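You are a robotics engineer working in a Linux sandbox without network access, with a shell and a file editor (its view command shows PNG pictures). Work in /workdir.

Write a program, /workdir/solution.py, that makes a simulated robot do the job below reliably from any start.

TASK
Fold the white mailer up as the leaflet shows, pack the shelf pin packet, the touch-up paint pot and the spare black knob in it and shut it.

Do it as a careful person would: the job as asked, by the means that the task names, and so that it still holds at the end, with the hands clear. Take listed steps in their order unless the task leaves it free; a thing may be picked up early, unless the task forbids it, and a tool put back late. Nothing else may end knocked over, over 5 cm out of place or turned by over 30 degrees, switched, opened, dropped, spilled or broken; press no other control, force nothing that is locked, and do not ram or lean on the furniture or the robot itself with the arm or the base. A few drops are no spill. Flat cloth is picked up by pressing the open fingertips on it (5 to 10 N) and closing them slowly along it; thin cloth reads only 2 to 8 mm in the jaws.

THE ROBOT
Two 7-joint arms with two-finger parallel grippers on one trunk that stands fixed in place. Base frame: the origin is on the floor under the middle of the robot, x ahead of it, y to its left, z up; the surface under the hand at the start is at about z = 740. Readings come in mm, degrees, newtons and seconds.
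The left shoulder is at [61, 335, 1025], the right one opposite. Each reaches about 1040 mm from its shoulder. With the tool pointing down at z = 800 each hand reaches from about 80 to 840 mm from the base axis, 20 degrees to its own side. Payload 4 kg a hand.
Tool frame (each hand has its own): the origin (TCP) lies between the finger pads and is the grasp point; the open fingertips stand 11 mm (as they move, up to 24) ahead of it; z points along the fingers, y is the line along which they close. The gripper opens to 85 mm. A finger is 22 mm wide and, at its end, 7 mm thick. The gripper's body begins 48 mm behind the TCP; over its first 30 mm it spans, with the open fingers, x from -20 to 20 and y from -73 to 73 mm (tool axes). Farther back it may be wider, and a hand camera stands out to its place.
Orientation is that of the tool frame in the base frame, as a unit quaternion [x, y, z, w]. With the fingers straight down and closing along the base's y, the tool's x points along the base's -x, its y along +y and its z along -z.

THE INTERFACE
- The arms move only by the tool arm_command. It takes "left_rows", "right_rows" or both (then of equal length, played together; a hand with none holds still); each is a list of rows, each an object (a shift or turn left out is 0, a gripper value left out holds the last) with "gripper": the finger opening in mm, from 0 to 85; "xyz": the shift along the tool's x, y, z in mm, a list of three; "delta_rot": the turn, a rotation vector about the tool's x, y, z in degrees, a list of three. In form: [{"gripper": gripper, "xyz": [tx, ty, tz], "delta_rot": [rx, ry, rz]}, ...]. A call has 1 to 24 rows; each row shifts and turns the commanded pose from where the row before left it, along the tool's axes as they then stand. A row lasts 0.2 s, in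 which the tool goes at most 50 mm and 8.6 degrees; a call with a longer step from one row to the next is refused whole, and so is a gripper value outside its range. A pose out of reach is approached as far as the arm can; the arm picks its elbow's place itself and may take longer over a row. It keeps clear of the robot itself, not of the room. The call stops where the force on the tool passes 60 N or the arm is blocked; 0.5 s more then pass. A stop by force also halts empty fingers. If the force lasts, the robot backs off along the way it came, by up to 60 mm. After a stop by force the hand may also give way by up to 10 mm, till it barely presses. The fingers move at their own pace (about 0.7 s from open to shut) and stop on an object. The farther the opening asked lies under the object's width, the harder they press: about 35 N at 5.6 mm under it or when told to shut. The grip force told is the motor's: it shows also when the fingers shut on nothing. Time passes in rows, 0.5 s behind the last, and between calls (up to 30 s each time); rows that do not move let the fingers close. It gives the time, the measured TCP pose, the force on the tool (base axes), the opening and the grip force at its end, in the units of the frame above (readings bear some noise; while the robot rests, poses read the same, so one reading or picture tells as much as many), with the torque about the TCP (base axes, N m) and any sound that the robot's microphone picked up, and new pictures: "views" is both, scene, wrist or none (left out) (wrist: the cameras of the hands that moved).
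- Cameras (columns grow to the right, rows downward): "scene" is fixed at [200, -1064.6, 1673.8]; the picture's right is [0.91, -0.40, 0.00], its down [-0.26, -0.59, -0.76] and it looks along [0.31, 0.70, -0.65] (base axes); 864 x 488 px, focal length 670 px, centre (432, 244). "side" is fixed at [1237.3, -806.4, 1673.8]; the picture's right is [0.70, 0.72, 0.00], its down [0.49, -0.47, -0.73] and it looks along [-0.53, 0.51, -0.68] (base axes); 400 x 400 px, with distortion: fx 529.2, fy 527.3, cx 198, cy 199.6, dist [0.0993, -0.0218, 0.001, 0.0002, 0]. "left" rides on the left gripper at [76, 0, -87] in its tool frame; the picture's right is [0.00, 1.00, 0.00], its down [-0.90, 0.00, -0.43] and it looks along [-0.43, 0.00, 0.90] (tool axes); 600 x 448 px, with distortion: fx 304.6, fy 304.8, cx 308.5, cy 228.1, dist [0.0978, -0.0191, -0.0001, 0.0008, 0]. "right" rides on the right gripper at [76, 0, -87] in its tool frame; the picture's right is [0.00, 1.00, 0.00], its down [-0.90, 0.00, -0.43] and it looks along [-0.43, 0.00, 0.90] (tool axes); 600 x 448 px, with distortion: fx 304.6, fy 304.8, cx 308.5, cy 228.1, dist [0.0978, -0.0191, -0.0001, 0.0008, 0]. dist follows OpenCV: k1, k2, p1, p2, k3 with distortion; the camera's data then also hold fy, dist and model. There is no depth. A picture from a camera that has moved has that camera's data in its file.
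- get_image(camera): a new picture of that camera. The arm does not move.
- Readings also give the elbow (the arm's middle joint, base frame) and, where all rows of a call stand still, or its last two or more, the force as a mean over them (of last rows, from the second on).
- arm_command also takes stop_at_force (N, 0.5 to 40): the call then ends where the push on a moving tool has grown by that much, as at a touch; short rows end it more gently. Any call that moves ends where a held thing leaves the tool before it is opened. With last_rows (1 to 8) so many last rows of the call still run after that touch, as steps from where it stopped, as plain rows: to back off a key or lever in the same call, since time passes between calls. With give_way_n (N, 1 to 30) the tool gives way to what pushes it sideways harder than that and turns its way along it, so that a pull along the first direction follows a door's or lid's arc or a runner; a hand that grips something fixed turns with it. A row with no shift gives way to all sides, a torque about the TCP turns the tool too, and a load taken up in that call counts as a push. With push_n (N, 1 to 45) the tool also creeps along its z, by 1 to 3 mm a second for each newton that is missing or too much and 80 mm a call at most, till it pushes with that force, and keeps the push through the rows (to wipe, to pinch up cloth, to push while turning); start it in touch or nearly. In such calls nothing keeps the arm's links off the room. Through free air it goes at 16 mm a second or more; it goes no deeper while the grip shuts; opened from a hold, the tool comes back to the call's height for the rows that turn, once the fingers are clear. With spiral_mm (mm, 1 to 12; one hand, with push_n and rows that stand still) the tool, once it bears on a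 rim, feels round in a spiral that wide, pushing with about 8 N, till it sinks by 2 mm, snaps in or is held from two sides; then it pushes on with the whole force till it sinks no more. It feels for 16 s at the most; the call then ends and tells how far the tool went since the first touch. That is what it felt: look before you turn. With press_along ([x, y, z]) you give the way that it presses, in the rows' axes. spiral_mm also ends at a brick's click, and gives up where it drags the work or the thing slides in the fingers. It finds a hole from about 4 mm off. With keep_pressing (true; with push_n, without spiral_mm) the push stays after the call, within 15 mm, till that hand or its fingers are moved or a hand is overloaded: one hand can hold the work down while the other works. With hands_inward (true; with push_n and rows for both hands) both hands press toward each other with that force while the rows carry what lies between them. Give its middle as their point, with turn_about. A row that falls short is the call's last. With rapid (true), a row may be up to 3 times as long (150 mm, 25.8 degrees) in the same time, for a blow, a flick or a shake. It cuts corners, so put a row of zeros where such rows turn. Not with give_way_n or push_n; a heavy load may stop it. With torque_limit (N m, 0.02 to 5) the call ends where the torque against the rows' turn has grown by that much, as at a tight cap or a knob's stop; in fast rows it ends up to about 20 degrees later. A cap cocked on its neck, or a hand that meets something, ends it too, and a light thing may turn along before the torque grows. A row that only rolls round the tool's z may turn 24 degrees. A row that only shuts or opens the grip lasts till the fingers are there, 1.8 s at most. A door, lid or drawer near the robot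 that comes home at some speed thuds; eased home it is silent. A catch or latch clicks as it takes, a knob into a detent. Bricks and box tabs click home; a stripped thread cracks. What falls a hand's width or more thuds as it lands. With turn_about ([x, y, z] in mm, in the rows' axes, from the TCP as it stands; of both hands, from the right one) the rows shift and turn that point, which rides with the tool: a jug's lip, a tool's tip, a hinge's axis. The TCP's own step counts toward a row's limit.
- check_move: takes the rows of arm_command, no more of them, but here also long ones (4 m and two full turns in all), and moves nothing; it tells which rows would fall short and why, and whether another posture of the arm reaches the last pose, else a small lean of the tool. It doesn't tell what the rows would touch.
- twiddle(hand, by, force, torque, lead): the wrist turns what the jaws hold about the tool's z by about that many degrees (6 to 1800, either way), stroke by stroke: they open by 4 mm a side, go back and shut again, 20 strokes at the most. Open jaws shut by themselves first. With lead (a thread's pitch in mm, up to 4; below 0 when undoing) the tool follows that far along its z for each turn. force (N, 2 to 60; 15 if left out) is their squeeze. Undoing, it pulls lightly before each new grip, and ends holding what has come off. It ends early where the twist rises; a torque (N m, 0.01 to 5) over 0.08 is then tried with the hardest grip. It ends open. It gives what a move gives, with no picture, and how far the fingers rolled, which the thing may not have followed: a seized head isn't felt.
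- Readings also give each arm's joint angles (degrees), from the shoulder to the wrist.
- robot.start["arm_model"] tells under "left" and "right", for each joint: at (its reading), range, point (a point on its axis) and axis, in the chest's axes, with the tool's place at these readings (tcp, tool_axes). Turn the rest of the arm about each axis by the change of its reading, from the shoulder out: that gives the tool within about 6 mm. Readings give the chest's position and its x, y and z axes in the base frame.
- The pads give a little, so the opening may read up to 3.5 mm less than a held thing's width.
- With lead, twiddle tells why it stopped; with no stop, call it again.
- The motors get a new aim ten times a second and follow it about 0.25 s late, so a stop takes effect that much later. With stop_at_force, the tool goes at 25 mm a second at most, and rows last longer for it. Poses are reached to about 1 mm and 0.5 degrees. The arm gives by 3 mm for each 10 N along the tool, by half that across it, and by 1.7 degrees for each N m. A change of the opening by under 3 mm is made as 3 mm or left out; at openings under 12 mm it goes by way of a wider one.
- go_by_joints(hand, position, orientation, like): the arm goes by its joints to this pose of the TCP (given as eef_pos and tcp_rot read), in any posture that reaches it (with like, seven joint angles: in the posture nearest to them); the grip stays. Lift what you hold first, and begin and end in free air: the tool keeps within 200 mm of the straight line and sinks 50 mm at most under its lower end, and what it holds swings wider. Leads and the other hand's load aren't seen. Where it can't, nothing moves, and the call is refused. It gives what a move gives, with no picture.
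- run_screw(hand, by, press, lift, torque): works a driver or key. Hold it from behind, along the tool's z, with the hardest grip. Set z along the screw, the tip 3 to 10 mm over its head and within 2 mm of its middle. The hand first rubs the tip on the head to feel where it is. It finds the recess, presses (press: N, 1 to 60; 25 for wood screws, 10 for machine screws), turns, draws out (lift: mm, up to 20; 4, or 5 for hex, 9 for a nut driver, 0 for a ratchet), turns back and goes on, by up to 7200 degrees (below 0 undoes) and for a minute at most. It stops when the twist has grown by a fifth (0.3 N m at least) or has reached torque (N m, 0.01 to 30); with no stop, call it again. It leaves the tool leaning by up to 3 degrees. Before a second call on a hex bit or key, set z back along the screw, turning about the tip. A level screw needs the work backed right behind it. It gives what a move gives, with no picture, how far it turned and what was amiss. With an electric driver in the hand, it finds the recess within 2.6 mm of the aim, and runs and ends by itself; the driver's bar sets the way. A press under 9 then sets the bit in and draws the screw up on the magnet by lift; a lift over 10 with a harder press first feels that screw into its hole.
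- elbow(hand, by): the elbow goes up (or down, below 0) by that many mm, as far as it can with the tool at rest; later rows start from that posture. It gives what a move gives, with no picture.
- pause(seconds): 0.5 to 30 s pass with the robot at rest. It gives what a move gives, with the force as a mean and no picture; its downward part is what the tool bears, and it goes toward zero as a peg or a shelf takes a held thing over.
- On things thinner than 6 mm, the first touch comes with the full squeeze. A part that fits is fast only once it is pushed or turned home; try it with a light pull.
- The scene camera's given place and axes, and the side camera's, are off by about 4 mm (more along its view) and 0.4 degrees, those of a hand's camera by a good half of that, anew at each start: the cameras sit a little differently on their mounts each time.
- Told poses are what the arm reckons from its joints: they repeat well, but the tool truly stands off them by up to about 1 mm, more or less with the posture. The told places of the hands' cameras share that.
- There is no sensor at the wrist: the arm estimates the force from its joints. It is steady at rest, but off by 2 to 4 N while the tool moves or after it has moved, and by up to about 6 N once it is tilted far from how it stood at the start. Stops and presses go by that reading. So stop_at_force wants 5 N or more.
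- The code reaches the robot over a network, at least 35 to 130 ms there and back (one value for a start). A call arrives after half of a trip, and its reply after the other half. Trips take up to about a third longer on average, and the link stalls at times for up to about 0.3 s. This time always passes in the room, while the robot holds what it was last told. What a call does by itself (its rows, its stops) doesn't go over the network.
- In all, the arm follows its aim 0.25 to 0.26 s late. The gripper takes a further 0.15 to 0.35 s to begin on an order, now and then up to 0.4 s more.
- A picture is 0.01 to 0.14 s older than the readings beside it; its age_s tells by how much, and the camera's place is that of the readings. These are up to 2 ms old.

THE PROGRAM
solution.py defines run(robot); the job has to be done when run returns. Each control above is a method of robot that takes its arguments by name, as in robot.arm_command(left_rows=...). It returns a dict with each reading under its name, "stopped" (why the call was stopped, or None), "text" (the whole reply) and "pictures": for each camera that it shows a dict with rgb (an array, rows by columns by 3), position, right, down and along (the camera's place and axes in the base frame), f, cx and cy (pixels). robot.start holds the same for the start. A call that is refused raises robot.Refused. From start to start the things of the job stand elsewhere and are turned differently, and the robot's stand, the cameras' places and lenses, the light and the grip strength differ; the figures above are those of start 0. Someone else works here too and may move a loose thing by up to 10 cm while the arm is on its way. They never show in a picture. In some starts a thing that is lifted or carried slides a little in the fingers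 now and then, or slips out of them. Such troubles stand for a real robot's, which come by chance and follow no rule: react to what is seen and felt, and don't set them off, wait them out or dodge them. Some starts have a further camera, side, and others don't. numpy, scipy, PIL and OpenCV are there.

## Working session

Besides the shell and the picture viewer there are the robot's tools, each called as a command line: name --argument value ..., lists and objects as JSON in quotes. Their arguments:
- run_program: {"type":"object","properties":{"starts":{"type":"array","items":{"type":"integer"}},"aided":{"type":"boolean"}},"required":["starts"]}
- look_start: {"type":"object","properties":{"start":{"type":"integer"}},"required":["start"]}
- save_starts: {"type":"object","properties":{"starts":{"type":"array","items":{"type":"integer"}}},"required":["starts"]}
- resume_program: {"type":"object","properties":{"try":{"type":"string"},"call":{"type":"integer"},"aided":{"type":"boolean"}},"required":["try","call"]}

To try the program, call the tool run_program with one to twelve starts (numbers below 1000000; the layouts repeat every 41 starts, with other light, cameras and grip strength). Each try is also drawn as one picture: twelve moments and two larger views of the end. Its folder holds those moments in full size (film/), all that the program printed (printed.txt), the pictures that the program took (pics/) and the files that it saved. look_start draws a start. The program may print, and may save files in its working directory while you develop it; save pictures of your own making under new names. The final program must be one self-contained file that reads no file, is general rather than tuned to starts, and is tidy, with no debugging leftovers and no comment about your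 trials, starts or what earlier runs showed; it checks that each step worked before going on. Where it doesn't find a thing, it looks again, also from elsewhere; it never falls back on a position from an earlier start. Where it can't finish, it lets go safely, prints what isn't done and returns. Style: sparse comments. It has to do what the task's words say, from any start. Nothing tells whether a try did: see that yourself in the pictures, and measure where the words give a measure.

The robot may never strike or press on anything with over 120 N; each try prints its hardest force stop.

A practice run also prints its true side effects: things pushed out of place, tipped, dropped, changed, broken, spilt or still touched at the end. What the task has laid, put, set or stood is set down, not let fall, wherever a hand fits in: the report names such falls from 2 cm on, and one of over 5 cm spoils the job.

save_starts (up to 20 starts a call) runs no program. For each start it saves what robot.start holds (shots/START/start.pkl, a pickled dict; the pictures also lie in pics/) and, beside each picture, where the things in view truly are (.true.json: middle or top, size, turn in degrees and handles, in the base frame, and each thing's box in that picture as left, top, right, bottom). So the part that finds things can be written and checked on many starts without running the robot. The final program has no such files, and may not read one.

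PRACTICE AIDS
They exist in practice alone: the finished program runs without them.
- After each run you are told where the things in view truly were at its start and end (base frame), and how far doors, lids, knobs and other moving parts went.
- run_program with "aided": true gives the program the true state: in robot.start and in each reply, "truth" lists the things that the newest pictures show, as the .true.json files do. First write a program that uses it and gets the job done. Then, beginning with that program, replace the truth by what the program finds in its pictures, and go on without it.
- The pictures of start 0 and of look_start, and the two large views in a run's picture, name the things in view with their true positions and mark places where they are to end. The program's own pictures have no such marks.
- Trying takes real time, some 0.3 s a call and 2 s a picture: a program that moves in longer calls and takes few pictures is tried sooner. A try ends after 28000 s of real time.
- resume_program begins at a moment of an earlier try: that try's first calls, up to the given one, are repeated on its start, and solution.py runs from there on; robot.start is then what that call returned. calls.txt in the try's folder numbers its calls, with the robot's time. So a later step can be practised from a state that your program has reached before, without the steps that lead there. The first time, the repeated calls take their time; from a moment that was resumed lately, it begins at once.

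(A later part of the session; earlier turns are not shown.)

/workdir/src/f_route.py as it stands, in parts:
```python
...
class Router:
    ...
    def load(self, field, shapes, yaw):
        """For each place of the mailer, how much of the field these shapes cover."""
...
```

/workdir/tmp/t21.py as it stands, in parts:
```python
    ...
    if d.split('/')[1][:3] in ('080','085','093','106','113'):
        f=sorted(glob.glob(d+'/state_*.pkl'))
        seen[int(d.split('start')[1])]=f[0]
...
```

```bash
cd /workdir && cat src/h_fold.py
```

```text
class Fold(Bench):
    """The folds, in the mailer's frame: X to its right, Y toward the lid."""
    held, lean = None, 0

    def router(self):
        return Router(self.table, self.things, self.folds)

    def wrist(self, hand, spot):
        return hand, self.box.into(spot.place_of(WRIST))

    def flat_wishes(self, *zones):
        near = self.table.near
        return (near + 165, near + 180, 625), (-260, -130, 40), zones

    def stroke(self, router, frames, ends):
        """Fingertip spots that drag the mailer by two of its points through as many of the frames as they can."""
        start, table, pivot = self.box, self.table, (ends[0] + ends[1]) / 2
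        # A panel that is pressed while it lies on the cloth takes the cloth along.
        stroke, margin = [], 130 if table.at(table.cloth, np.vstack(self.mailer())).min() < 0 else 12
        for frame in [start] + frames:
            # The card slips under the fingers, so they go farther than it has to.
            middle = start.out(pivot) + (frame.out(pivot) - start.out(pivot)) / 0.8
            tips = middle + (ends - pivot) @ turn(UP, start.yaw + (frame.yaw - start.yaw) / 0.68).T
            if abs(wrap(bearing_of(tips[0] - tips[1]) - 90)) > 52 or np.linalg.norm(tips - start.out(ends), axis=1).max() > 150:
                break
            atts = [aim(90 * SIDE[hand], 120 * SIDE[hand], 24) for hand in HANDS]
            spots = {hand: Spot(tip + UP * sole(att), att, grip=SHUT) for hand, tip, att in zip(HANDS, tips, atts)}
            if (min(table.at(table.inside, tips)) < 18 or min(table.at(table.cloth, tips)) < margin
                    or min(table.at(table.standing, tips)) < 70 or max(table.at(router.solid, tips)) > 0
                    or not all(280 < np.linalg.norm(stretch(hand, spot)) < REACH for hand, spot in spots.items())):
                break
            stroke.append(spots)
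        return stroke

    def drag(self, router, frames):
        """Two fingertips drag the flat mailer. They press near panel corners, where it turns most easily."""
        points = [vec(*p, 3) for p in whole((72, -88), (76, -46), (76, 46), (62, 112), (60, 205), (104, -76), (104, 76), (135, 0))]
        pairs = [np.array([p, q]) for p in points for q in points if 155 < np.linalg.norm(p - q) < 300]
        pairs.sort(key=lambda ends: np.linalg.norm(ends.mean(0) - 50 * EY) - 0.5 * np.linalg.norm(ends[0] - ends[1]))
        stroke = max((self.stroke(router, frames, ends) for ends in pairs), key=len)
        if len(stroke) < 2:
            raise Failed('there is no room to drag the mailer')
        self.travel({hand: stroke[0][hand].moved(15 * UP) for hand in HANDS})
        self.arms.move({hand: [stroke[0][hand].moved(-5 * UP)] for hand in HANDS}, step=6)
        self.arms.move({hand: [spots[hand].moved(-5 * UP) for spots in stroke[:1] * 4 + stroke] for hand in HANDS},
                       step=12, push_n=14)
        self.box = frames[(len(stroke) - 2) * 3 // 4]
        self.arms.back_off(*HANDS)

    def lay_out(self):
        """Drags the flat mailer till its lid points to the right and its front edge is free."""
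        wishes = self.flat_wishes((patch(-8, 68, -158, -100), 3, 0.3), (patch(-20, 60, 265, 322), 3, 0.03))
        for strokes in range(14):
            router = self.router()
            if abs(wrap(self.box.yaw - 180)) < 7 and router.gain(self.box, 180, wishes) < 40 + 10 * strokes:
                return
            self.drag(router, router.way(self.box, 180, wishes))
            self.inspect('right', y=70)
        raise Failed('the flat mailer could not be turned')

    def touch(self, x, y, z, att, grip=SHUT):
        """The lowest corner of the fingertips at this height."""
        return self.box.spot([x, y, z + sole(att)], att, grip=grip)

    def bear(self, hand, force):
        """Lowers a fingertip from just over the card till it presses about this hard."""
        free = self.arms.force(hand)[2]
        for most in (9, 5, 4, 4, 3, 3):
            missing = force - (self.arms.force(hand)[2] - free)
            if missing < 4:
                return
            self.go(hand, self.arms.shifted(hand, -UP * min(0.3 * missing + 1, most)), step=3)

    def hold_down(self, hand, x, y, att, grip=SHUT, force=25):
        self.go(hand, self.touch(x, y, 70, att, grip), self.touch(x, y, 25, att, grip))
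        self.go(hand, self.touch(x, y, 6, att, grip), step=5)
        self.bear(hand, force)

    def scoop(self, hand, x, edge):
        """One finger lifts the edge by friction, the other steps under it. The camera faces the lid."""
        S, out = self.box.spot, np.sign(edge)
        first, second = vec(-11 * out, 23.75, 22.5), vec(-11 * out, -23.75, 22.5)

        def att(yaw, roll, lean):
            return turned(aim(90 - out * yaw), (EY, -roll), (EX, -out * lean))

        def at(outward, z, dx=23.75):
            return [x + dx, edge + out * outward, z]

        level = att(5, 0, 0)
        self.go(hand, S(at(10, 80), level, first, 40), S(at(10, 12), level, first))
        self.go(hand, S(at(10, -1.5), level, first), S(at(-6, -1.5), level, first), S(at(-7, 15), level, first),
                S(at(-8, 32), level, first), S(at(-8, 32), att(5, 12, 0), first), S(at(-7, 32), att(5, 12, 45), first),
                S(at(-5, 32), att(-8, 12, 45), first), S(at(-14, 18, -23.75), att(-8, 0, 45), second),
                S(at(-14, 18, -23.75), att(0, 0, 45), second), step=4, swing=5)
        self.go(hand, *[S(at(inward, z, 0), att(0, 0, lean), vec(-11 * out, 0, 24), SHUT)
                        for inward, z, lean in ((-14, 18, 45), (-29, 31, 55))], step=4, swing=2)

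    def wall_spot(self, out, x, angle, radius, lean):
        """The fingertip's upper edge on the outer face of the front (-1) or back (1) wall."""
        return self.box.spot([x, out * (56.5 + radius * cosd(angle) + 1.5 * sind(angle)),
                              1.5 + radius * sind(angle) - 1.5 * cosd(angle)],
                             aim(90, 90 * out, lean), vec(-11 * out, 0, 24))

    def push_wall(self, hand, out, x, angles, radius, leans, step=10):
        way = np.broadcast(angles, radius, np.interp(angles, [90, 140], leans))
        self.go(hand, *[self.wall_spot(out, x, *stage) for stage in way], step=step)

    def front_wall(self):
        """Creases are bent well past upright and held there, as the card springs back."""
        if self.folds['front'] < 30:
            self.lay_out()
        S = self.box.spot
        self.travel({'left': S([30, -135, 150], aim(90), grip=40), 'right': S([30, 170, 150], aim(90), grip=SHUT)})
        self.hold_down('right', 30, 170, aim(90))
        self.scoop('left', 30, -114.8)
        # The card would slip off the finger if let go, so the holder slides to the base in touch with it.
        self.go('right', self.touch(30, 170, 1, aim(90)), step=3)
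        self.go('right', *[self.touch(30, y, z, aim(90, 90, lean)) for y, z, lean in ((100, 1.5, 35), (55, 3, 35), (3, 7, 35))], step=8)
        self.bear('right', 22)
        self.box = Frame(*self.box.out([0, -4, 0]), self.box.yaw)
        self.push_wall('left', -1, 30, np.linspace(45, 151, 15), 47, (50, 30))
        self.folds.update({'front': 88, ('ear', 1, -1): -16, ('ear', -1, -1): -16})
        self.arms.wait(9)
        self.push_wall('left', -1, 30, np.linspace(142, 55, 9), 47, (45, 30), step=15)
        self.arms.move({h: [self.arms.shifted(h, UP * 15), self.arms.shifted(h, UP * 110)] for h in HANDS}, step=15)

    def back_wall(self):
        """The lid serves as a lever at first; the last of the crease needs a push close to it."""
        flat, wishes = self.folds['back'] < 30, self.flat_wishes((patch(-20, 60, 265, 322), 3, 1))
        if flat and self.router().gain(self.box, 180, wishes) > 60:
            self.take_front_wall('left')
            self.slide('left', 180, wishes)
            self.let_go('left')
            self.inspect('right', y=70)
        S, leaning = self.box.spot, aim(0, 0, 32)
        self.travel({'left': S([200, -22, 110], leaning, grip=52),
                     'right': S([20, 290, 120], aim(90), grip=40) if flat else self.wall_spot(1, 58, 25, 260, 52)})
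        # Two fingertips on the flat side wall keep the mailer from turning, clear of the lid's way.
        self.hold_down('left', 139, -22, leaning, 52, 36)
        if flat:
            self.scoop('right', 20, 278)
            self.push_wall('right', 1, 20, np.r_[12:101:5, 95:67:-7], 188, (48, 48), step=7)
        self.folds.update({'back': 87, ('ear', 1, 1): -14, ('ear', -1, 1): -14})
        free = self.arms.force('right')[2]
        self.push_wall('right', 1, 58, np.linspace(68 if flat else 25, 134, 13), 80, (52, 32), step=5)
        for angle in range(138, 167, 4):
            if angle < 150 or self.arms.force('right')[2] < free + 13:
                self.push_wall('right', 1, 58, [angle], 80, (52, 32), step=2)
        self.arms.wait(20)
        self.push_wall('right', 1, 58, np.linspace(150, 60, 10), 80, (52, 32), step=20)
        self.go('right', self.wall_spot(1, 58, 40, 170, 40))
        self.lift('left', 120)

    def wall_grip(self, hand, box, back=0, roll=0, grip=None):
        """Hand astride the front wall, leaning to its own side; roll raises the other side of the mailer."""
        side = SIDE[hand]
        rolled, pivot = turn(EY, side * roll), vec(side * 150, 0, 0)
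        att = turned(aim(90 + 90 * side, 90 - 90 * side, self.lean), (EY, side * roll))
        at = vec(side * (42 + back * sind(self.lean)), -56.5, 32.5 + back * cosd(self.lean))
        return box.spot(pivot + rolled @ (at - pivot), att, TIP, grip)

    def pinch(self, hand, spot):
        self.go(hand, spot.moved(0, grip=0))
        if not 0.8 < self.arms.width(hand) < 7:
            raise Failed('the card is not between the fingers')

    def take_front_wall(self, hand):
        outward, self.lean = self.box.axes @ vec(0, -7, 0), 15
        self.travel({hand: self.wall_grip(hand, self.box, back=130, grip=46).moved(outward)})
        self.go(hand, self.wall_grip(hand, self.box, back=40).moved(outward))
        self.go(hand, self.wall_grip(hand, self.box).moved(outward), step=10)
        self.pinch(hand, self.wall_grip(hand, self.box))
        self.held = self.box

    def slide(self, hand, yaw, wishes):
        frames = self.router().way(self.box, yaw, wishes, [self.wrist(hand, self.wall_grip(hand, self.box))])
        way = [self.wall_grip(hand, frame).moved(1.5 * UP) for frame in frames]
        self.box = self.held = frames[-1]
        self.go(hand, *way, self.wall_grip(hand, self.held), step=20, swing=5, carrying=True)

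    def lean_away(self, hand):
        """Takes the wall anew, out of the other hand's way. Turning the mailer at this lean would flip the wrist."""
        self.go(hand, self.wall_grip(hand, self.held, grip=22))
        self.lean = 35
        self.go(hand, self.wall_grip(hand, self.held))
        self.pinch(hand, self.wall_grip(hand, self.held))

    def let_go(self, hand):
        self.go(hand, self.wall_grip(hand, self.held, grip=24))
        self.go(hand, *[self.wall_grip(hand, self.held, back) for back in (50, 150)], step=20)

    def flap_spot(self, hinge, angle, clear=0):
        """Fingertip on the outer face of an ear or wing folded by angle about its upright hinge."""
        side, end = np.sign(hinge[:2])
        along = vec(side * cosd(angle), -end * sind(angle), 0)
        normal = vec(side * sind(angle), end * cosd(angle), 0)
        bearing = 90 - 90 * side + side * end * np.interp(angle, [30, 150], [20, -20])
        att = aim(bearing, bearing, 42)
        R = matrix(att)
        reach = 11 * abs(R[:, 0] @ normal) + 9.5 * abs(R[:, 1] @ normal)
        return self.box.spot(hinge + 34 * along + (1.5 + reach + clear) * normal, att, grip=SHUT)

    def fold_flap(self, hand, name, hinge, most):
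        outward = self.box.axes @ vec(SIDE[hand], 0, 0)
        start = self.flap_spot(hinge, -25, 25)
        self.travel({hand: start.moved(50 * outward + 100 * UP)})
        self.go(hand, start.moved(20 * outward))
        self.go(hand, self.flap_spot(hinge, -25, 12), *[self.flap_spot(hinge, a) for a in np.linspace(-10, most, 14)], step=10)
        self.folds[name] = 95
        self.arms.wait(7)
        self.go(hand, *[self.flap_spot(hinge, a) for a in np.linspace(145, 70, 6)], step=12)
        self.go(hand, self.arms.shifted(hand, 80 * outward + 60 * UP))

    def set_lid(self, hand):
        """Leaning back, the lid lifts its ear into the side wall's way; leaning forward, it puts its wing there."""
        side = SIDE[hand]

        def at(back=0, bend=0, grip=None):
            att = turned(aim(90 - 90 * side, 90 - 90 * side, 45), (UP, side * bend), (EX, -6))
            return self.box.spot([side * (100 + back), 65 + 23 * sind(bend), 122 + back], att, TIP, grip)

        self.travel({hand: at(100, grip=80)})
        self.go(hand, at(40))
        self.go(hand, at(), step=12)
        self.pinch(hand, at())
        self.go(hand, at(bend=16), at(bend=16), swing=4)
        self.go(hand, at(bend=10, grip=30))
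        self.go(hand, at(45, 10), at(100), step=15)

    def square_ears(self, hand):
        """An ear that stands out, even a little, pins the side wall down."""
        def at(outward, z):
            bearing = 90 - 90 * SIDE[hand]
            return self.box.spot([SIDE[hand] * outward, 0, z], aim(bearing, bearing, 45), grip=26)

        self.travel({hand: at(200, 100)})
        self.go(hand, at(135, 22))
        self.go(hand, at(84, 22), at(120, 22), step=10)
        self.go(hand, at(210, 100))

    def roll_in(self, hand):
        """Raises the side wall and rolls its inner half over the ears."""
        side, holder = SIDE[hand], OTHER[hand]

        def at(outward, z, lean, grip=SHUT):
            point = vec(0, side * (grip / 2 + 3.75), fingertip(grip))
            return self.box.spot([side * outward, 0, z], aim(270, 90 - 90 * side, lean), point, grip)

        def rising(a, grip):
            return at(88.3 + 106 * cosd(a) + 6 * sind(a), 1.5 + 106 * sind(a) - 6 * cosd(a), 45, grip)

        def rolling(a):
            return at(85 - 45 * sind(a) + 6 * cosd(a), 60 + 45 * cosd(a) + 3 * sind(a), np.interp(a, [20, 110], [45, 5]), 52)

        self.set_lid(hand)
        if self.folds['inner', side] < 30:
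            self.square_ears(hand)
            self.travel({hand: at(245, 110, 45)})
            self.go(holder, *[self.wall_grip(holder, self.held, roll=r) for r in (2, 4, 6, 8)], carrying=True)
            self.go(hand, at(240, 22, 45))
            self.go(hand, at(192, 22, 45), step=10)
            self.go(holder, self.wall_grip(holder, self.held), step=5, swing=2)
            self.ease(hand, *[rising(a, SHUT) for a in range(20, 61, 8)], *[rising(60, 52)] * 3,
                      *[rising(a, 52) for a in range(68, 101, 8)], *[rolling(a) for a in range(30, 61, 10)])
        else:
            self.travel({hand: at(170, 130, 45, 52)})
            self.ease(hand, at(160, 77, 45, 52), at(62, 80, 42, 52))
        self.ease(hand, *[rolling(a) for a in range(70, 121, 10)])

    def astride(self, side, outward, z, grip=None):
        return self.box.spot([side * outward, 0, z], aim(270), grip=grip)

    def lock_wall(self, hand):
        """Squeezes the doubled wall till its tabs click into their slots, and presses its top flat."""
        side = SIDE[hand]
        at = partial(self.astride, side)
        self.arms.clicks = self.tabs[side]
        self.ease(hand, at(71, 29, 44), at(74.5, 20, 37), step=3, swing=2)
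        for _ in range(4):
            self.ease(hand, at(76.5, 13, 33), step=2)
            # The tabs ride up over the base, so the fingers rise with them as they close.
            self.go(hand, at(80, 15, 26), at(83, 18, 18), step=1)
            self.go(hand, at(84, 18), at(84, 18, 0))
            if self.arms.width(hand) < 12:
                # The inner finger keeps the tabs over their slots and strokes them down.
                self.go(hand, at(89.5, 18), at(89.5, 18, 13), at(89.5, 8), at(85, 8), step=1)
            if self.arms.clicks:
                break
        self.go(hand, at(85, 12), at(85, 12, 26 if self.arms.clicks else 46))
        self.ease(hand, at(85, 80), force=14)
        # Turned across the wall, the fingertips cannot miss its inner half or get astride it.
        for y in (-26, -12, -34):
            over = self.box.spot([side * 82, y, 80], aim(270 + 38 * side), grip=SHUT)
            self.go(hand, over.moved(5 * UP), over, over)
            free = self.arms.force(hand)[2]
            self.go(hand, over.moved(-23 * UP), step=3)
            if self.arms.force(hand)[2] > free + 4:
                self.arms.press(hand, 24)
            self.tabs[side] = self.arms.clicks
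            if self.tabs[side] >= 2:
                return

    def check_hold(self, hand, ears):
        """The hold fixes the mailer's place but for a shift along the wall, and a look gives that."""
        views = [self.glance(hand, SIDE[hand] * 150, 0)]
        if not self.read_mailer(views, [[ear] for ear in ears], least=0.5):
            views += [self.glance(hand, SIDE[hand] * 190, y, at=(SIDE[hand] * 130, 0)) for y in (-80, 80)]
            if not self.read_mailer(views, [[ear] for ear in ears], least=0.4):
                raise Failed('the mailer was lost from view')
        x, y, _ = self.held.into(self.box.origin)
        if abs(x) > 20 or abs(y) > 14 or abs(wrap(self.box.yaw - self.held.yaw)) > 8:
            raise Failed('the mailer slipped')
        self.box = Frame(*self.held.out([x, 0, 0]), self.held.yaw)

    def side(self, hand):
        """Ears and wall of one side, while the other hand holds the front wall."""
        side, holder, near = SIDE[hand], OTHER[hand], self.table.near
        zones = [(patch(side * 200, side * 265, -30, 30), 3, 0), (patch(side * 85, side * 165, -130, 130), 2, 0),
                 (patch(side * 100, side * 320, -190, 60), 0.15, 0), (patch(side * -40, side * -85, -95, -50), 2, 0)]
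        start = self.flap_spot(vec(side * 85, 58, 18), -25, 25)
        wrists = [self.wrist(hand, start.moved(self.box.axes @ vec(side * 50, 0, z))) for z in (0, 100)]
        self.travel({hand: self.aside(hand)})
        self.take_front_wall(holder)
        self.slide(holder, 90, ((max(near + 90, 480), max(near + 110, 505), 550), (-330, -180, -20), zones, wrists))
        self.lean_away(holder)
        ears = [('ear', side, end) for end in (-1, 1)] if self.folds['inner', side] < 30 else []
        for tries in range(4):
            self.check_hold(hand, ears)
            flat = [ear for ear in ears if self.folds[ear] < 50]
            if not flat:
                break
            if tries == 3:
                raise Failed('an ear would not stay in')
            for ear in flat:
                self.fold_flap(hand, ear, vec(side * 85, ear[2] * 58, 18), 165 if ear[2] > 0 else 160)
        if self.folds['inner', side] < 90:
            self.roll_in(hand)
        else:
            self.travel({hand: self.astride(side, 71, 100, 44)})
        self.folds.update(dict.fromkeys(ears + ['front', 'back'] + [(part, side) for part in SIDE_WALL], 90))
        self.lock_wall(hand)
        self.let_go(holder)

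    def lid_grip(self, hand, back=0, grip=None):
        """Hand astride the upright lid and its tuck flap, leaning to its own side."""
        side = SIDE[hand]
        return self.box.spot([side * (40 + back * sind(35)), 57.5, 163 + back * cosd(35)],
                             aim(90 + 90 * side, 90 - 90 * side, 35), TIP, grip)

    def wing(self, hand):
        holder, name = OTHER[hand], ('wing', SIDE[hand])
        self.travel({hand: self.aside(hand)})
        self.travel({holder: self.lid_grip(holder, 130, 50)})
        self.go(holder, self.lid_grip(holder, 90))
        self.go(holder, self.lid_grip(holder), step=15)
        self.pinch(holder, self.lid_grip(holder))
        self.fold_flap(hand, name, vec(SIDE[hand] * 77, 57.5, 128), 165)
        self.go(holder, self.lid_grip(holder, grip=30))
        self.go(holder, self.lid_grip(holder, 90), self.lid_grip(holder, 150), step=20)
```

```bash
cd /workdir && ls runs/114_start30 | head -40; cat runs/114_start30/log.txt | head -30; sed -n 1,30p runs/114_start30/calls.txt | cut -c1-260; cat dev.py
```

```text
calls.txt
film
film.png
log.txt
pics
printed.txt
read_034.pkl
read_045.pkl
read_056.pkl
read_084.pkl
read_096.pkl
read_134.pkl
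read_149.pkl
read_169.pkl
read_210.pkl
read_223.pkl
read_241.pkl
read_282.pkl
read_304.pkl
read_326.pkl
read_344.pkl
read_369.pkl
read_394.pkl
read_421.pkl
read_457.pkl
solution.py
state_016.pkl
state_034.pkl
state_045.pkl
state_056.pkl
state_084.pkl
state_096.pkl
state_134.pkl
state_149.pkl
state_169.pkl
state_210.pkl
state_223.pkl
state_241.pkl
state_282.pkl
state_304.pkl
#16 survey near 380 571,-113,-72 q0.99 | err [-1.1  0.5  0.1] 
    {'shelf pin packet': array([592., 148.]), 'paint pot': array([426., 120.]), 'black knob': array([786.,  84.])}
   note #19 lay_out/drag ['stopped in row 15 (left hand): the force on the tool passed its limit at 60 N (the readings are from after the stop); the commande']
While trying to raise the front wall: stopped in row 15 (left hand): the force on the tool passed its limit at 60 N (the readings are from after the stop); the commanded pose is now the measured one
#34 stands 555,-115,-78 q1.00 front=5 | err [ 0.1  1.2 -0. ] 
#45 lay_out 534,-97,-122 q1.00 | err [-0.6  0.5  0.1] 
#56 lay_out 542,-49,-174 q0.98 | err [-0.7  1.1  0.2] 
#84 stands 542,-34,-173 q0.97 front=90 | err [-0.8  0.3  0.7] fw=90 Lfe=-24 Rfe=-24
#96 back_wall 548,-33,-180 q0.97 | err [-1.   0.1  0. ] 
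#134 stands 550,-25,-178 q0.86 back=91 | err [-1.9  0.5  0.1] bw=90 Lbe=-21 Rbe=-21
#149 side 520,-140,90 q1.00 e--=-23 e-+=-21 | err [-0.5  0.   0.5] bw=85
#169 side 520,-140,90 q1.00 e--=92 e-+=92 | err [-0.9 -0.2  0.4] bw=80 Lbe=93 Lfe=91
   note #195 side/lock_wall ['heard: click, click']
#210 is_locked 518,-140,90 q0.93 o-=90 | err [-1.7  0.7  0.3] bw=88 Lbe=90 Liw=89 Low=90 Lwt=90
#223 side 514,-222,91 q0.96 e+-=-23 e++=-21 | err [-1.6  1.3  0.5] 
#241 side 514,-221,91 q0.98 e+-=92 e++=92 | err [-1.9  1.4  0.5] Rbe=96 Rfe=93
   note #266 side/lock_wall ['heard: click, click']
#282 is_locked 512,-221,90 q0.97 o+=90 | err [-3.8  0.5  0.4] Rbe=90 Rfe=90 Riw=88 Row=90 Rwt=91
#304 stands 508,-222,90 q0.93 w+=92 | err [-2.8  0.2  0.5] Rlidwing=97
#326 stands 507,-221,91 q0.99 w-=92 | err [-1.3  0.6  0.7] Llidwing=95
#344 look_inside 505,-150,-180 q0.99 | err [-1.6  0.6  0.2] 
    changed 0
#369 look_inside 505,-151,-180 q0.99 | err [-1.6  0.5  0.3] 
    changed 3102
#394 look_inside 506,-150,-180 q0.99 | err [-1.5  0.7  0.2] 
    changed 1881
#421 look_inside 505,-151,-180 q0.99 | err [-1.7  0.4  0.1] 
    changed 1255
#457 stands 507,-56,-180 q0.90 lid=89 | err [-0.7  1.1  0.3] bw=91 lid=92
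DONE 459
1 1.0 s arm_command
2 8.9 s go_by_joints
3 17.5 s go_by_joints
4 19.6 s arm_command
5 20.7 s pause
6 20.8 s get_image
7 25.2 s arm_command
8 26.2 s pause
9 26.3 s get_image
10 29.9 s go_by_joints
11 33.9 s arm_command
12 34.9 s pause
13 35.0 s get_image
14 39.4 s arm_command
15 40.4 s pause
16 40.5 s get_image
17 47.2 s arm_command
18 48.6 s arm_command
19 52.0 s arm_command
20 53.2 s arm_command
21 54.9 s arm_command
22 56.1 s arm_command
23 57.9 s arm_command
24 59.8 s arm_command
25 65.8 s go_by_joints
26 72.1 s go_by_joints
27 75.4 s arm_command
28 76.4 s pause
29 76.5 s get_image
30 82.0 s arm_command
import glob,pickle
for f in sorted(glob.glob('/workdir/src/[a-z]_*.py')): exec(compile(open(f).read(),f,'exec'),globals())
np.set_printoptions(suppress=True,linewidth=200,precision=1)
_log=[]
def print(*a):
    if not _log: _log.append(open('log.txt','w'))
    _log[0].write(' '.join(str(x) for x in a)+'\n'); _log[0].flush()
SKIP=('time:','left_','right_','chest ','left joints','right joints','stops so far','truth')
import traceback
def caller(): return '/'.join([f.name for f in traceback.extract_stack() if '/src/' in f.filename and f.name not in('go','move','note','<lambda>')][-2:])
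class Spy:
    def __init__(s,r): s._r=r; s.start=r.start; s.Refused=r.Refused; s.n=0; s.T={}
    def __getattr__(s,k):
        f=getattr(s._r,k)
        def g(*a,**kw):
            r=f(*a,**kw); s.n+=1
            if k=='get_image':
                t=r.get('truth'); t=t['things'] if isinstance(t,dict) else t
                for x in t or []: s.T[x['name']]=x
            elif k!='check_move':
                ex=[l[:130].replace('the held thing left the tool; the commanded pose is now the measured one','left tool').replace(' hand out of reach, approached as far as the arm can',' REACH') for l in r['text'].split('\n') if l and not l.startswith(SKIP)]
                if ex and not (kw.get('stop_at_force') and r['stopped']) and (VERBOSE or not(len(ex)==1 and 'left tool' in ex[0])): print('   note #%d'%s.n,caller(),ex)
            return r
        return g
SHORT={'right':'R','left':'L','front':'f','back':'b','ear':'e','outer':'o','inner':'i','wall':'w','top':'t','lid':'lid','wing':'wing','tuck':'tuck','flap':''}
_seen={}
def state(T):
    new={n:t['now'] for n,t in sorted(T.items()) if 'now' in t and abs(t['now']-_seen.get(n,0))>2.5}; _seen.update(new)
    return ' '.join(f"{''.join(SHORT[w] for w in n.split()[2:])}={v:.0f}" for n,v in new.items())
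def truth(robot,cams=('scene','side'),tag=''):
    for c in cams:
        try: robot.get_image(camera=c)
        except robot.Refused: continue
    m=robot.T.get('white mailer',{}); print('#%d'%robot.n,tag,'box',m.get('centre'),m.get('yaw'),m.get('tilt') or '',state(robot.T))
def show(A,B,tag='',point=TIP,j=False):
    print('   ',tag,*[f"{h[0]} {B.into(A.where(h,point))} F{A.force(h)@B.axes} w{A.width(h):.0f}"+(f" j{np.round(A.now[h+'_joint angles']).astype(int)}" if j else '') for h in HANDS])
_move=Arms.move
def _m(self,ways,*a,**k):
    r=_move(self,ways,*a,**k)
    for h in ways:
        e=self.where(h)-self.told(h); F=np.linalg.norm(self.force(h))
        if np.linalg.norm(e)>6.5 and F<5 and 'back_off' not in caller() or F>38: print('   lag #%d'%self.robot.n,caller(),h,e,round(F),np.round(self.now[h+'_joint angles']).astype(int))
    return r
Arms.move=_m
_fit=fit_mailer; LAST={}
def fit_mailer(*a,**k):
    r=_fit(*a,**k); LAST['share']=r[2]; return r
def nm(k): return k if isinstance(k,str) else k[0][0]+''.join('-+'[int(v>0)] for v in k[1:])
def dump(self):
    pickle.dump({k:v for k,v in self.__dict__.items() if k not in('robot','arms','troubles')},open('state_%03d.pkl'%self.robot.n,'wb'))
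def restore(J,f): J.__dict__.update(pickle.load(open(f,'rb')))
def report(self,tag,panels=()):
    m=self.robot.T.get('white mailer'); B=self.box
    print('#%d'%self.robot.n,tag,f"{B.origin[0]:.0f},{B.origin[1]:.0f},{wrap(B.yaw):.0f} q{LAST['share']:.2f}",*[f'{nm(k)}={self.folds[k]:.0f}' for k in panels],
          *(['| err',vec(*(B.origin[:2]-m['centre'][:2]),wrap(B.yaw-m['yaw'])),state(self.robot.T)] if m else []))
    dump(self)
_read=Bench.read_mailer
def _r(self,views,panels=(),*a,**k):
    if AIDED: self.robot.get_image(camera='scene')
    keep(self,views,panels)
    r=_read(self,views,panels,*a,**k); report(self,caller().split('/')[0]+('' if r else ' NOT FOUND'),[p[0] for p in panels]); return r
Bench.read_mailer=_r; AIDED=0
_li=Pack.look_inside
def _l(self):
    r=_li(self); print('    changed',r.sum()); return r
Pack.look_inside=_l
_sv=Bench.survey
def _s(self):
    _sv(self); report(self,'survey near %d'%self.table.near); print('   ',{n:f.origin[:2].round() for n,f in self.things.items()})
Bench.survey=_s
TN={'front':'front wall','back':'back wall','lid':'lid','tuck':'tuck flap'}
for _s,_n in((1,'right'),(-1,'left')):
    TN.update({('outer',_s):_n+' outer wall',('top',_s):_n+' wall top',('inner',_s):_n+' inner wall',('wing',_s):_n+' lid wing',('ear',_s,-1):_n+' front ear',('ear',_s,1):_n+' back ear'})
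def true_folds(T): return {k:T['white mailer '+n]['now'] for k,n in TN.items() if 'white mailer '+n in T}
def oracle():
    def _o(self,views,panels=(),*a,**k):
        R=self.robot; R.get_image(camera='scene'); T=R.T; m=T['white mailer']
        keep(self,views,panels)
        self.box=Frame(*m['centre'][:2],TABLE,m['yaw']); self.folds.update({k:v for k,v in true_folds(T).items() if k in sum(panels,[]) or k=='back'})
        print('#%d'%R.n,caller().split('/')[0],m['centre'][:2],m['yaw'],state(T)); dump(self)
        return True
    Bench.read_mailer=_o
def keep(self,views,panels):
    import copy
    V=[copy.copy(v) for v in views]
    for v in V: v.rgb=v.rgb.astype(np.float16); v.white=v.card=v.plain=None
    pickle.dump(dict(views=V,box=self.box,folds=dict(self.folds),panels=panels,T=dict(self.robot.T),table=self.table,things=self.things,packed=self.packed),open('read_%03d.pkl'%self.robot.n,'wb'))
def drive(robot,first=0,state=None,last=99,tries=None):
    robot=Spy(robot); J=Job(robot); JOB.append(J)
    try:
        if state: restore(J,'/workdir/runs/'+state+'.pkl'); robot.n=int(state[-3:])
        else: J.settle(*HANDS); J.survey()
        for k,(what,action,check) in enumerate(J.steps()):
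            if first<=k<=last:
                if tries==1:
                    action(); J.settle(*HANDS)
                    if not check(): print('CHECK FAILED',k,what); return
                else: J.achieve(what,action,check)
        J.settle(*HANDS); print('DONE',robot.n)
        if AIDED:
            truth(robot,tag='end'); T=robot.T; m=T['white mailer']; B=Frame(*m['centre'][:2],TABLE,m['yaw'])
            print('END',*[f'{nm(k)}={v:.0f}' for k,v in true_folds(T).items() if abs(v-90)>4.5 and k!='tuck'])
    except Exception: print(traceback.format_exc()[-600:])
def trace(*names,tol=1.0):
    m0=Arms.move; last={}
    def _t(self,ways,*a,**k):
        r=m0(self,ways,*a,**k); R=self.robot
        R.get_image(camera='scene'); f=true_folds(R.T)
        if any(abs(f[n]-last.get(n,1e9))>tol for n in names if n in f):
            last.update(f); fr=[x for x in traceback.extract_stack() if '/src/' in x.filename and x.name not in('go','move','<lambda>')][-1]
            print('   T#%d'%R.n,fr.name,fr.lineno,'t%.0f'%self.now['time'],state(R.T),*[f'{h[0]}{np.linalg.norm(self.force(h)):.0f}N' for h in HANDS])
        return r
    Arms.move=_t
def stepwise(fn_name,keys=('lid','tuck'),cams=('scene','side')):
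    g0=Bench.go
    def _g(self,hand,*spots,**o):
        if fn_name not in [f.name for f in traceback.extract_stack()]: return g0(self,hand,*spots,**o)
        ln=[f for f in traceback.extract_stack() if f.name==fn_name][-1].lineno
        for s in spots:
            r=g0(self,hand,s,**o); R=self.robot
            for c in cams:
                try: R.get_image(camera=c)
                except R.Refused: pass
            f=true_folds(R.T); m=R.T.get('white mailer',{'centre':(0,0,0),'yaw':0}); B=self.box
            print('  S#%d'%R.n,ln,'pt',B.into(self.arms.where(hand,s.point)),'F',(self.arms.force(hand)@B.axes).round(),'box',B.into(m['centre']),'%.0f'%wrap(m['yaw']-B.yaw),m.get('tilt') or '',*[f'{nm(k)}={f[k]:.0f}' for k in keys if k in f])
        return r
    Bench.go=_g
def resume(J,run):
    import os,re
    start=re.search(r'start\d+',os.getcwd()); t=J.robot.start['time']
    for d in glob.glob(f'/workdir/runs/{run}_'+(start[0] if start else '*')):
        for l in open(d+'/calls.txt'):
            n,tt=l.split()[:2]; f=d+'/state_%03d.pkl'%int(n)
            if abs(float(tt)-t)<0.3 and os.path.exists(f): restore(J,f); J.robot.n=int(n); return
    raise Exception('no state '+os.getcwd())
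def joints(tol=0):
    m0=Arms.move
    def _t(self,ways,*a,**k):
        try: return m0(self,ways,*a,**k)
        finally:
            for h in ways: print('   J#%d'%self.robot.n,caller(),h,self.told(h).round(),self.att[h].round(),np.round(self.now[h+'_joint angles']).astype(int),np.round(self.now[h+'_elbow']).astype(int))
    Arms.move=_t
_bear=Fold.bear
def _b(self,hand,force):
    z=self.arms.told(hand)[2]; f=self.arms.force(hand)[2]; _bear(self,hand,force)
    if VERBOSE: print('   bear',hand,'%.0f mm %.0f -> %.0f N'%(z-self.arms.told(hand)[2],f,self.arms.force(hand)[2]))
Fold.bear=_b; VERBOSE=0
def watch():
    m0=Arms.move; was={}
    def _t(self,ways,*a,**k):
        try: return m0(self,ways,*a,**k)
        finally:
            for h in ways:
                j=np.array(self.now[h+'_joint angles']); bad=abs(j[[0,2,4]]).max()>115 or abs(j[6])>170 or j[1]>115 or j[3]>141 or self.now[h+'_elbow'][2]<900
                if bad and not was.get(h): print('   J#%d'%self.robot.n,caller(),h,self.told(h).round(),self.att[h].round(),np.round(j).astype(int))
                was[h]=bad
    Arms.move=_t
def trace2(fns,keys,cams=('scene','side'),pics=False):
    """state after every move inside these functions"""
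    m0=Arms.move
    def _t(self,ways,*a,**k):
        st=[x for x in traceback.extract_stack() if '/src/' in x.filename and x.name in fns]
        try: return m0(self,ways,*a,**k)
        finally:
            if st:
                R=self.robot
                for c in cams:
                    try: R.get_image(camera=c)
                    except R.Refused: pass
                f=true_folds(R.T); B=JOB[0].box; m=R.T['white mailer']
                print(' T#%d'%R.n,st[-1].name[:6],st[-1].lineno,*[f'{h[0]}{B.into(self.where(h))} F{(self.force(h)@B.axes).round().astype(int)} w{self.width(h):.1f}' for h in ways],'box',B.into(m['centre']).round().astype(int),'%.0f'%wrap(m['yaw']-B.yaw),m.get('tilt') or '',*[f'{nm(k)}={f[k]:.0f}' for k in keys if k in f])
    Arms.move=_t
JOB=[]
def wall(s): return [('outer',s),('top',s),('inner',s),('ear',s,-1),('ear',s,1),'back']
def held(J):
    x=J.held.into(J.box.origin)[0]; J.box=Frame(*J.held.out([x,0,0]),J.held.yaw)
def part(robot,state,fn):
    robot=Spy(robot); J=Job(robot); JOB.append(J); restore(J,'/workdir/runs/'+state+'.pkl'); robot.n=int(state[-3:])
    try: fn(J)
    except Exception: print(traceback.format_exc()[-400:])
def shut_off(J,dy):
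    J.backstop(); J.box=Frame(*J.box.out([0,dy,0]),J.box.yaw); J.crease_tuck(); J.tuck_in()
def locking(J,hand):
    held(J); side=SIDE[hand]; J.roll_in(hand); J.folds.update(dict.fromkeys([('ear',side,1),('ear',side,-1),'front','back']+wall(side)[:3],90)); J.lock_wall(hand); J.let_go(OTHER[hand])
_hv=Pack.hover
def _h(self,name):
    was=self.things.get(name); r=_hv(self,name); d=np.linalg.norm(self.things[name].origin-was.origin) if was else 999
    if d>8: print('   MOVED',name,round(d),self.things[name].origin[:2])
    return r
Pack.hover=_h
_sd=Pack.set_down
def _d(self,place,bearing,up):
    w=self.arms.width('left'); name=self.load[0].name; _sd(self,place,bearing,up)
    if up!=73: print('   set aside',name)
Pack.set_down=_d
```

```bash
cd /workdir && cat runs/114_start23/log.txt | head -20; ls runs/114_start23 | head -20; ls runs/114_start23/pics | head -30
```

```text
   J#24 look/travel right [ 381. -307. 1060.] [ 30.  10. -17.] [-109   24 -125  112   16   63   11]
#32 survey near 332 515,-261,-92 q0.97 | err [ 0.5  0.  -0.5] 
    {'shelf pin packet': array([684.,  27.]), 'paint pot': array([382.,  33.]), 'black knob': array([602.,   2.])}
#42 lay_out 469,-212,-137 q0.98 | err [ 0.7  0.4 -0.1] 
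#51 lay_out 472,-150,-172 q0.96 | err [1.2 0.1 0.3] 
#60 lay_out 497,-146,-179 q0.97 | err [ 1.4  1.1 -0.5] 
#89 stands 499,-131,-179 q0.96 front=90 | err [0.9 0.1 0.1] fw=89 Lfe=-23 Rfe=-23
#125 stands 500,-130,-178 q0.98 back=89 | err [ 1.7  0.  -0.3] bw=88 Lbe=-13 Rbe=-13
#140 side 514,-181,90 q0.99 e--=-23 e-+=-14 | err [ 0.3 -0.5  0. ] bw=83
#160 side 514,-180,90 q0.96 e--=92 e-+=92 | err [ 1.4 -0.3 -0. ] bw=79 Lbe=90 Lfe=95
   note #186 side/lock_wall ['heard: click, click']
#202 is_locked 516,-181,90 q0.95 o-=90 | err [-0.7 -0.4 -0.3] bw=88 Liw=89 Low=90 Lwt=90
#215 side 472,-304,90 q0.98 e+-=-22 e++=-13 | err [0.8 0.3 0.1] Lfe=90
#233 side 471,-304,90 q0.99 e+-=92 e++=92 | err [0.5 0.3 0.1] Rbe=92 Rfe=101
   note #258 side/lock_wall ['heard: click, click']
#274 is_locked 472,-306,90 q0.86 o+=85 | err [ 0.9 -1.9  0.4] Rfe=90 Riw=88 Rlidwing=-3 Row=90 Rwt=92
#296 stands 471,-304,90 q0.97 w+=92 | err [-0.2  1.1 -0. ] Rlidwing=95
#318 stands 471,-305,90 q0.99 w-=92 | err [0.5 0.3 0.1] Llidwing=96
#336 look_inside 472,-174,180 q0.99 | err [ 1.2 -1.4 -0.3] 
    changed 0
calls.txt
film
film.png
log.txt
pics
printed.txt
read_042.pkl
read_051.pkl
read_060.pkl
read_089.pkl
read_125.pkl
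read_140.pkl
read_160.pkl
read_202.pkl
read_215.pkl
read_233.pkl
read_274.pkl
read_296.pkl
read_318.pkl
read_336.pkl
000_left.json
000_left.png
000_right.json
000_right.png
000_scene.json
000_scene.png
000_side.json
000_side.png
008_right.json
008_right.png
012_right.json
012_right.png
017_left.json
017_left.png
021_left.json
021_left.png
025_left.json
025_left.png
028_left.json
028_left.png
036_right.json
036_right.png
041_right.json
041_right.png
053_right.json
053_right.png
054_scene.json
054_scene.png
065_right.json
065_right.png
```

```bash
cd /workdir && tail -n +20 runs/114_start23/log.txt; ls runs/114_start23/pics | tail -40 | tr '\n' ' '; ls runs/114_start30/pics | head -30 | tr '\n' ' '; cat runs/114_start30/printed.txt | head
```

```text
    changed 0
#363 look_inside 472,-175,180 q0.91 | err [ 1.3 -1.6 -0.4] 
    changed 3068
   MOVED paint pot 459 [382.  34.]
#393 look_inside 473,-174,180 q0.97 | err [ 1.6 -1.3 -0.4] 
    changed 1852
#417 look_inside 473,-175,180 q0.94 | err [ 1.7 -1.7 -0.3] 
    changed 1341
#453 stands 473,-72,-180 q0.93 lid=89 | err [1.  0.7 0.2] bw=91 lid=92
DONE 455
#457 end box [472.0, -73.0, 741.0] 180.0  
END w+=95 w-=96
377_scene.json 377_scene.png 380_left.json 380_left.png 384_left.json 384_left.png 404_left.json 404_left.png 405_scene.json 405_scene.png 408_left.json 408_left.png 411_left.json 411_left.png 414_left.json 414_left.png 417_left.json 417_left.png 435_left.json 435_left.png 436_scene.json 436_scene.png 439_left.json 439_left.png 442_left.json 442_left.png 459_left.json 459_left.png 460_scene.json 460_scene.png 492_right.json 492_right.png 496_right.json 496_right.png 497_scene.json 497_scene.png 500_scene.json 500_scene.png 501_side.json 501_side.png 000_left.json 000_left.png 000_right.json 000_right.png 000_scene.json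 000_scene.png 000_side.json 000_side.png 008_right.json 008_right.png 012_right.json 012_right.png 017_left.json 017_left.png 021_left.json 021_left.png 039_right.json 039_right.png 044_right.json 044_right.png 045_scene.json 045_scene.png 059_right.json 059_right.png 060_scene.json 060_scene.png 072_right.json 072_right.png 073_scene.json 073_scene.png 
```

```bash
cd /workdir && ls runs/114_start23/pics/*.png | tail -32 | tr '\n' ' '; grep -n get_image runs/114_start23/calls.txt | tail -30 | tr '\n' ';'; cat M R; cat tmp/t22.py | head -30
```

```text
runs/114_start23/pics/238_scene.png runs/114_start23/pics/250_left.png runs/114_start23/pics/251_scene.png runs/114_start23/pics/269_left.png runs/114_start23/pics/270_scene.png runs/114_start23/pics/312_left.png runs/114_start23/pics/313_scene.png runs/114_start23/pics/335_left.png runs/114_start23/pics/336_scene.png runs/114_start23/pics/358_right.png runs/114_start23/pics/359_scene.png runs/114_start23/pics/376_left.png runs/114_start23/pics/377_scene.png runs/114_start23/pics/380_left.png runs/114_start23/pics/384_left.png runs/114_start23/pics/404_left.png runs/114_start23/pics/405_scene.png runs/114_start23/pics/408_left.png runs/114_start23/pics/411_left.png runs/114_start23/pics/414_left.png runs/114_start23/pics/417_left.png runs/114_start23/pics/435_left.png runs/114_start23/pics/436_scene.png runs/114_start23/pics/439_left.png runs/114_start23/pics/442_left.png runs/114_start23/pics/459_left.png runs/114_start23/pics/460_scene.png runs/114_start23/pics/492_right.png runs/114_start23/pics/496_right.png runs/114_start23/pics/497_scene.png runs/114_start23/pics/500_scene.png runs/114_start23/pics/501_side.png 215:215 527.4 s get_image;232:232 584.7 s get_image;233:233 584.8 s get_image;273:273 683.3 s get_image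;274:274 683.4 s get_image;295:295 742.9 s get_image;296:296 743.1 s get_image;317:317 796.1 s get_image;318:318 796.2 s get_image;335:335 834.1 s get_image;336:336 834.2 s get_image;339:339 838.6 s get_image;343:343 846.3 s get_image;362:362 895.8 s get_image;363:363 896.0 s get_image;366:366 900.8 s get_image;369:369 907.0 s get_image;372:372 913.3 s get_image;375:375 919.9 s get_image;392:392 954.7 s get_image;393:393 954.8 s get_image;396:396 959.2 s get_image;399:399 965.9 s get_image;416:416 1000.9 s get_image;417:417 1001.1 s get_image;448:448 1078.5 s get_image;452:452 1086.1 s get_image;453:453 1086.2 s get_image;456:456 1094.3 s get_image;457:457 1094.4 s get_image;#!/usr/bin/env python
import sys,glob,os
from PIL import Image,ImageDraw
a=sys.argv[1:]; cols=3; sc=0.6; crop=None
while a and a[0].startswith('-') and a[0][1].isalpha():
    if a[0]=='-c': cols=int(a[1])
    if a[0]=='-s': sc=float(a[1])
    if a[0]=='-b': crop=tuple(map(int,a[1].split(',')))
    a=a[2:]
fs=[]
for p in a: fs+=sorted(glob.glob(p))
ims=[Image.open(f).convert('RGB') for f in fs]
if crop: ims=[i.crop(crop) for i in ims]
ims=[i.resize((int(i.width*sc),int(i.height*sc)),Image.LANCZOS) for i in ims]
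w=max(i.width for i in ims);h=max(i.height for i in ims)
M=Image.new('RGB',(w*min(cols,len(ims)),h*((len(ims)+cols-1)//cols)))
for k,(i,f) in enumerate(zip(ims,fs)):
    ImageDraw.Draw(i).text((2,2),f.replace('runs/','').replace('pics/','')[:-4],fill=(255,0,0)); M.paste(i,(k%cols*w,k//cols*h))
M.save('/workdir/tmp/m.png'); print(len(ims),M.size)
#!/bin/sh
cd /workdir; PYTHONPATH=/workdir:$PYTHONPATH exec python "$@"
import dev,pickle,builtins
from dev import *
P=builtins.print
def clear(J,frames):
    c=[];t=[]
    for f in frames:
        pts=np.vstack([RIMS[n][0]@R.T+tt for n,(R,tt) in panel_poses(f,J.folds).items() if n]); pts=pts[pts[:,2]<TABLE+33]
        c.append(J.table.at(J.table.cloth,pts).min()); t.append(min(np.hypot(*(pts-fr.origin).T[:2]).min()-RADIUS[n] for n,fr in J.things.items()))
    f=frames[-1]
    return '(%d,%d) cl %d/%d th %d/%d'%(f.origin[0],f.origin[1],min(c[4:]),c[-1],min(t[4:]),t[-1])
class Stop(Exception): pass
for s,f in sorted(pickle.load(open('tmp/surveys.pkl','rb')).items()):
    J=Job.__new__(Job); J.__dict__.update(pickle.load(open(f,'rb'))); out=[]
    w=J.flat_wishes((patch(-8, 68, -158, -100), 3, 0.3), (patch(-20, 60, 265, 322), 3, 0.03))
    r=J.router(); fr=r.way(J.box,180,w); out.append(clear(J,fr))
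    def trav(ways,again=True):
        if 'left' in ways and 'right' in ways: raise Stop(' '.join(str(J.box.into(sp.at)[:2].round().astype(int)) for sp in ways.values()))
    J.travel=trav
    try: J.drag(r,fr)
    except (Stop,Failed) as e: out.append(str(e))
    J.box=fr[-1]; J.folds.update(front=90,back=90); J.lean=15
    J.take_front_wall=lambda h:None
    def go(hand,*spots,**o): pass
    J.go=go
    def la(h): raise Stop()
    J.lean_away=la
    w0=Router.way
    def way(self,*a):
        fr=w0(self,*a); out.append(clear(J,fr)); return fr
    Router.way=way
```

```bash
cd /workdir && ./M -c 3 -s 0.7 runs/114_start23/pics/376_left.png runs/114_start23/pics/380_left.png runs/114_start23/pics/384_left.png runs/114_start23/pics/408_left.png runs/114_start23/pics/411_left.png runs/114_start23/pics/414_left.png
```

```text
6 (1260, 626)
```

View /workdir/tmp/m.png

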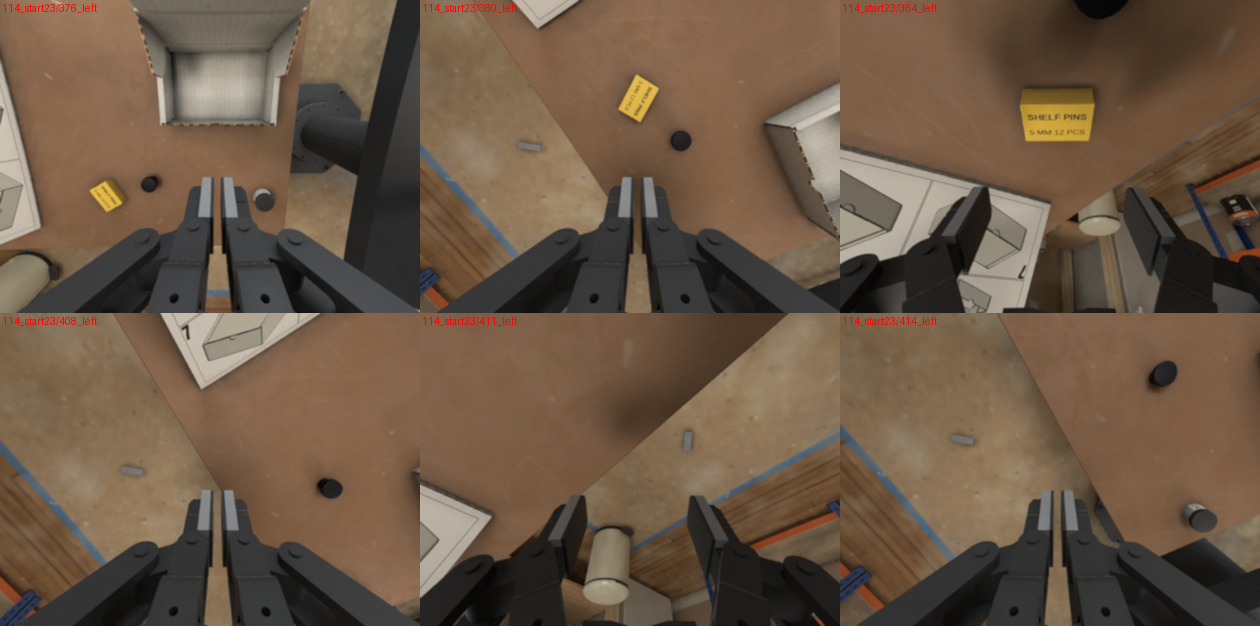

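```bash
cd /workdir && cat tmp/t21.py; cat > tmp/t23.py <<'E'
import dev,pickle,builtins,glob
from dev import *
P=builtins.print
ims=[]
for d in sorted(glob.glob('runs/114_start*')+glob.glob('runs/113_start*')):
    f=sorted(glob.glob(d+'/state_*.pkl'))[0]; S=pickle.load(open(f,'rb')); t=S['table']
    im=np.zeros(t.inside.shape+(3,),np.uint8); im[t.inside>0]=(90,110,150); im[t.cloth<0]=(0,160,0); im[t.standing<0]=(200,200,200)
    for n,fr in S['things'].items():
        i=((fr.origin[:2]-t.cells[0,0,:2])/4).astype(int); cv2.circle(im,(int(i[1]),int(i[0])),4,(0,255,255),-1)
    im=np.ascontiguousarray(im[::-1,::-1]); cv2.putText(im,d[5:],(2,12),0,0.4,(255,255,255)); ims.append(im)
while len(ims)%4: ims.append(0*ims[0])
cv2.imwrite('tmp/m.png',np.vstack([np.hstack(ims[k:k+4]) for k in range(0,len(ims),4)]))
E
./R tmp/t23.py
```

```text
import dev,pickle,glob,builtins
from dev import *
from PIL import Image
seen={}
for d in sorted(glob.glob('runs/*_start*')):
    if d.split('/')[1][:3] in ('080','085','093','106','113'):
        f=sorted(glob.glob(d+'/state_*.pkl'))
        seen[int(d.split('start')[1])]=f[0]
tiles=[]
for s,f in sorted(seen.items()):
    S=pickle.load(open(f,'rb')); T=S['table']
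    im=np.zeros(T.inside.shape+(3,),np.uint8); im[T.inside>0]=(150,110,80); im[T.cloth<0]=(60,160,90); im[T.standing<0]=(60,60,200)
    for sl in slabs(S['box'],S['folds']):
        cv2.fillConvexPoly(im,cv2.convexHull(((sl[:,:2]-T.cells[0,0,:2])/4)[:,::-1].round().astype(np.int32)),(255,255,255))
    for n,fr in S['things'].items(): cv2.circle(im,tuple(((fr.origin[:2]-T.cells[0,0,:2])/4)[::-1].round().astype(int).tolist()),RADIUS[n]//4,(255,255,0),-1)
    im=np.ascontiguousarray(im[::-1,::-1]); cv2.putText(im,str(s),(3,18),0,0.6,(255,0,0),2); tiles.append(im)
    builtins.print(s,'near',T.near,'left edge',T.cells[T.inside>0][:,1].max(),'cloth',T.cells[T.cloth<0][:,1].max(),[tuple(fr.origin[:2].round().astype(int).tolist()) for fr in S['things'].values()])
while len(tiles)%4: tiles.append(tiles[0]*0)
Image.fromarray(np.vstack([np.hstack(tiles[i:i+4]) for i in range(0,len(tiles),4)])).save('tmp/m.png')
pickle.dump(seen,open('tmp/surveys.pkl','wb'))
```

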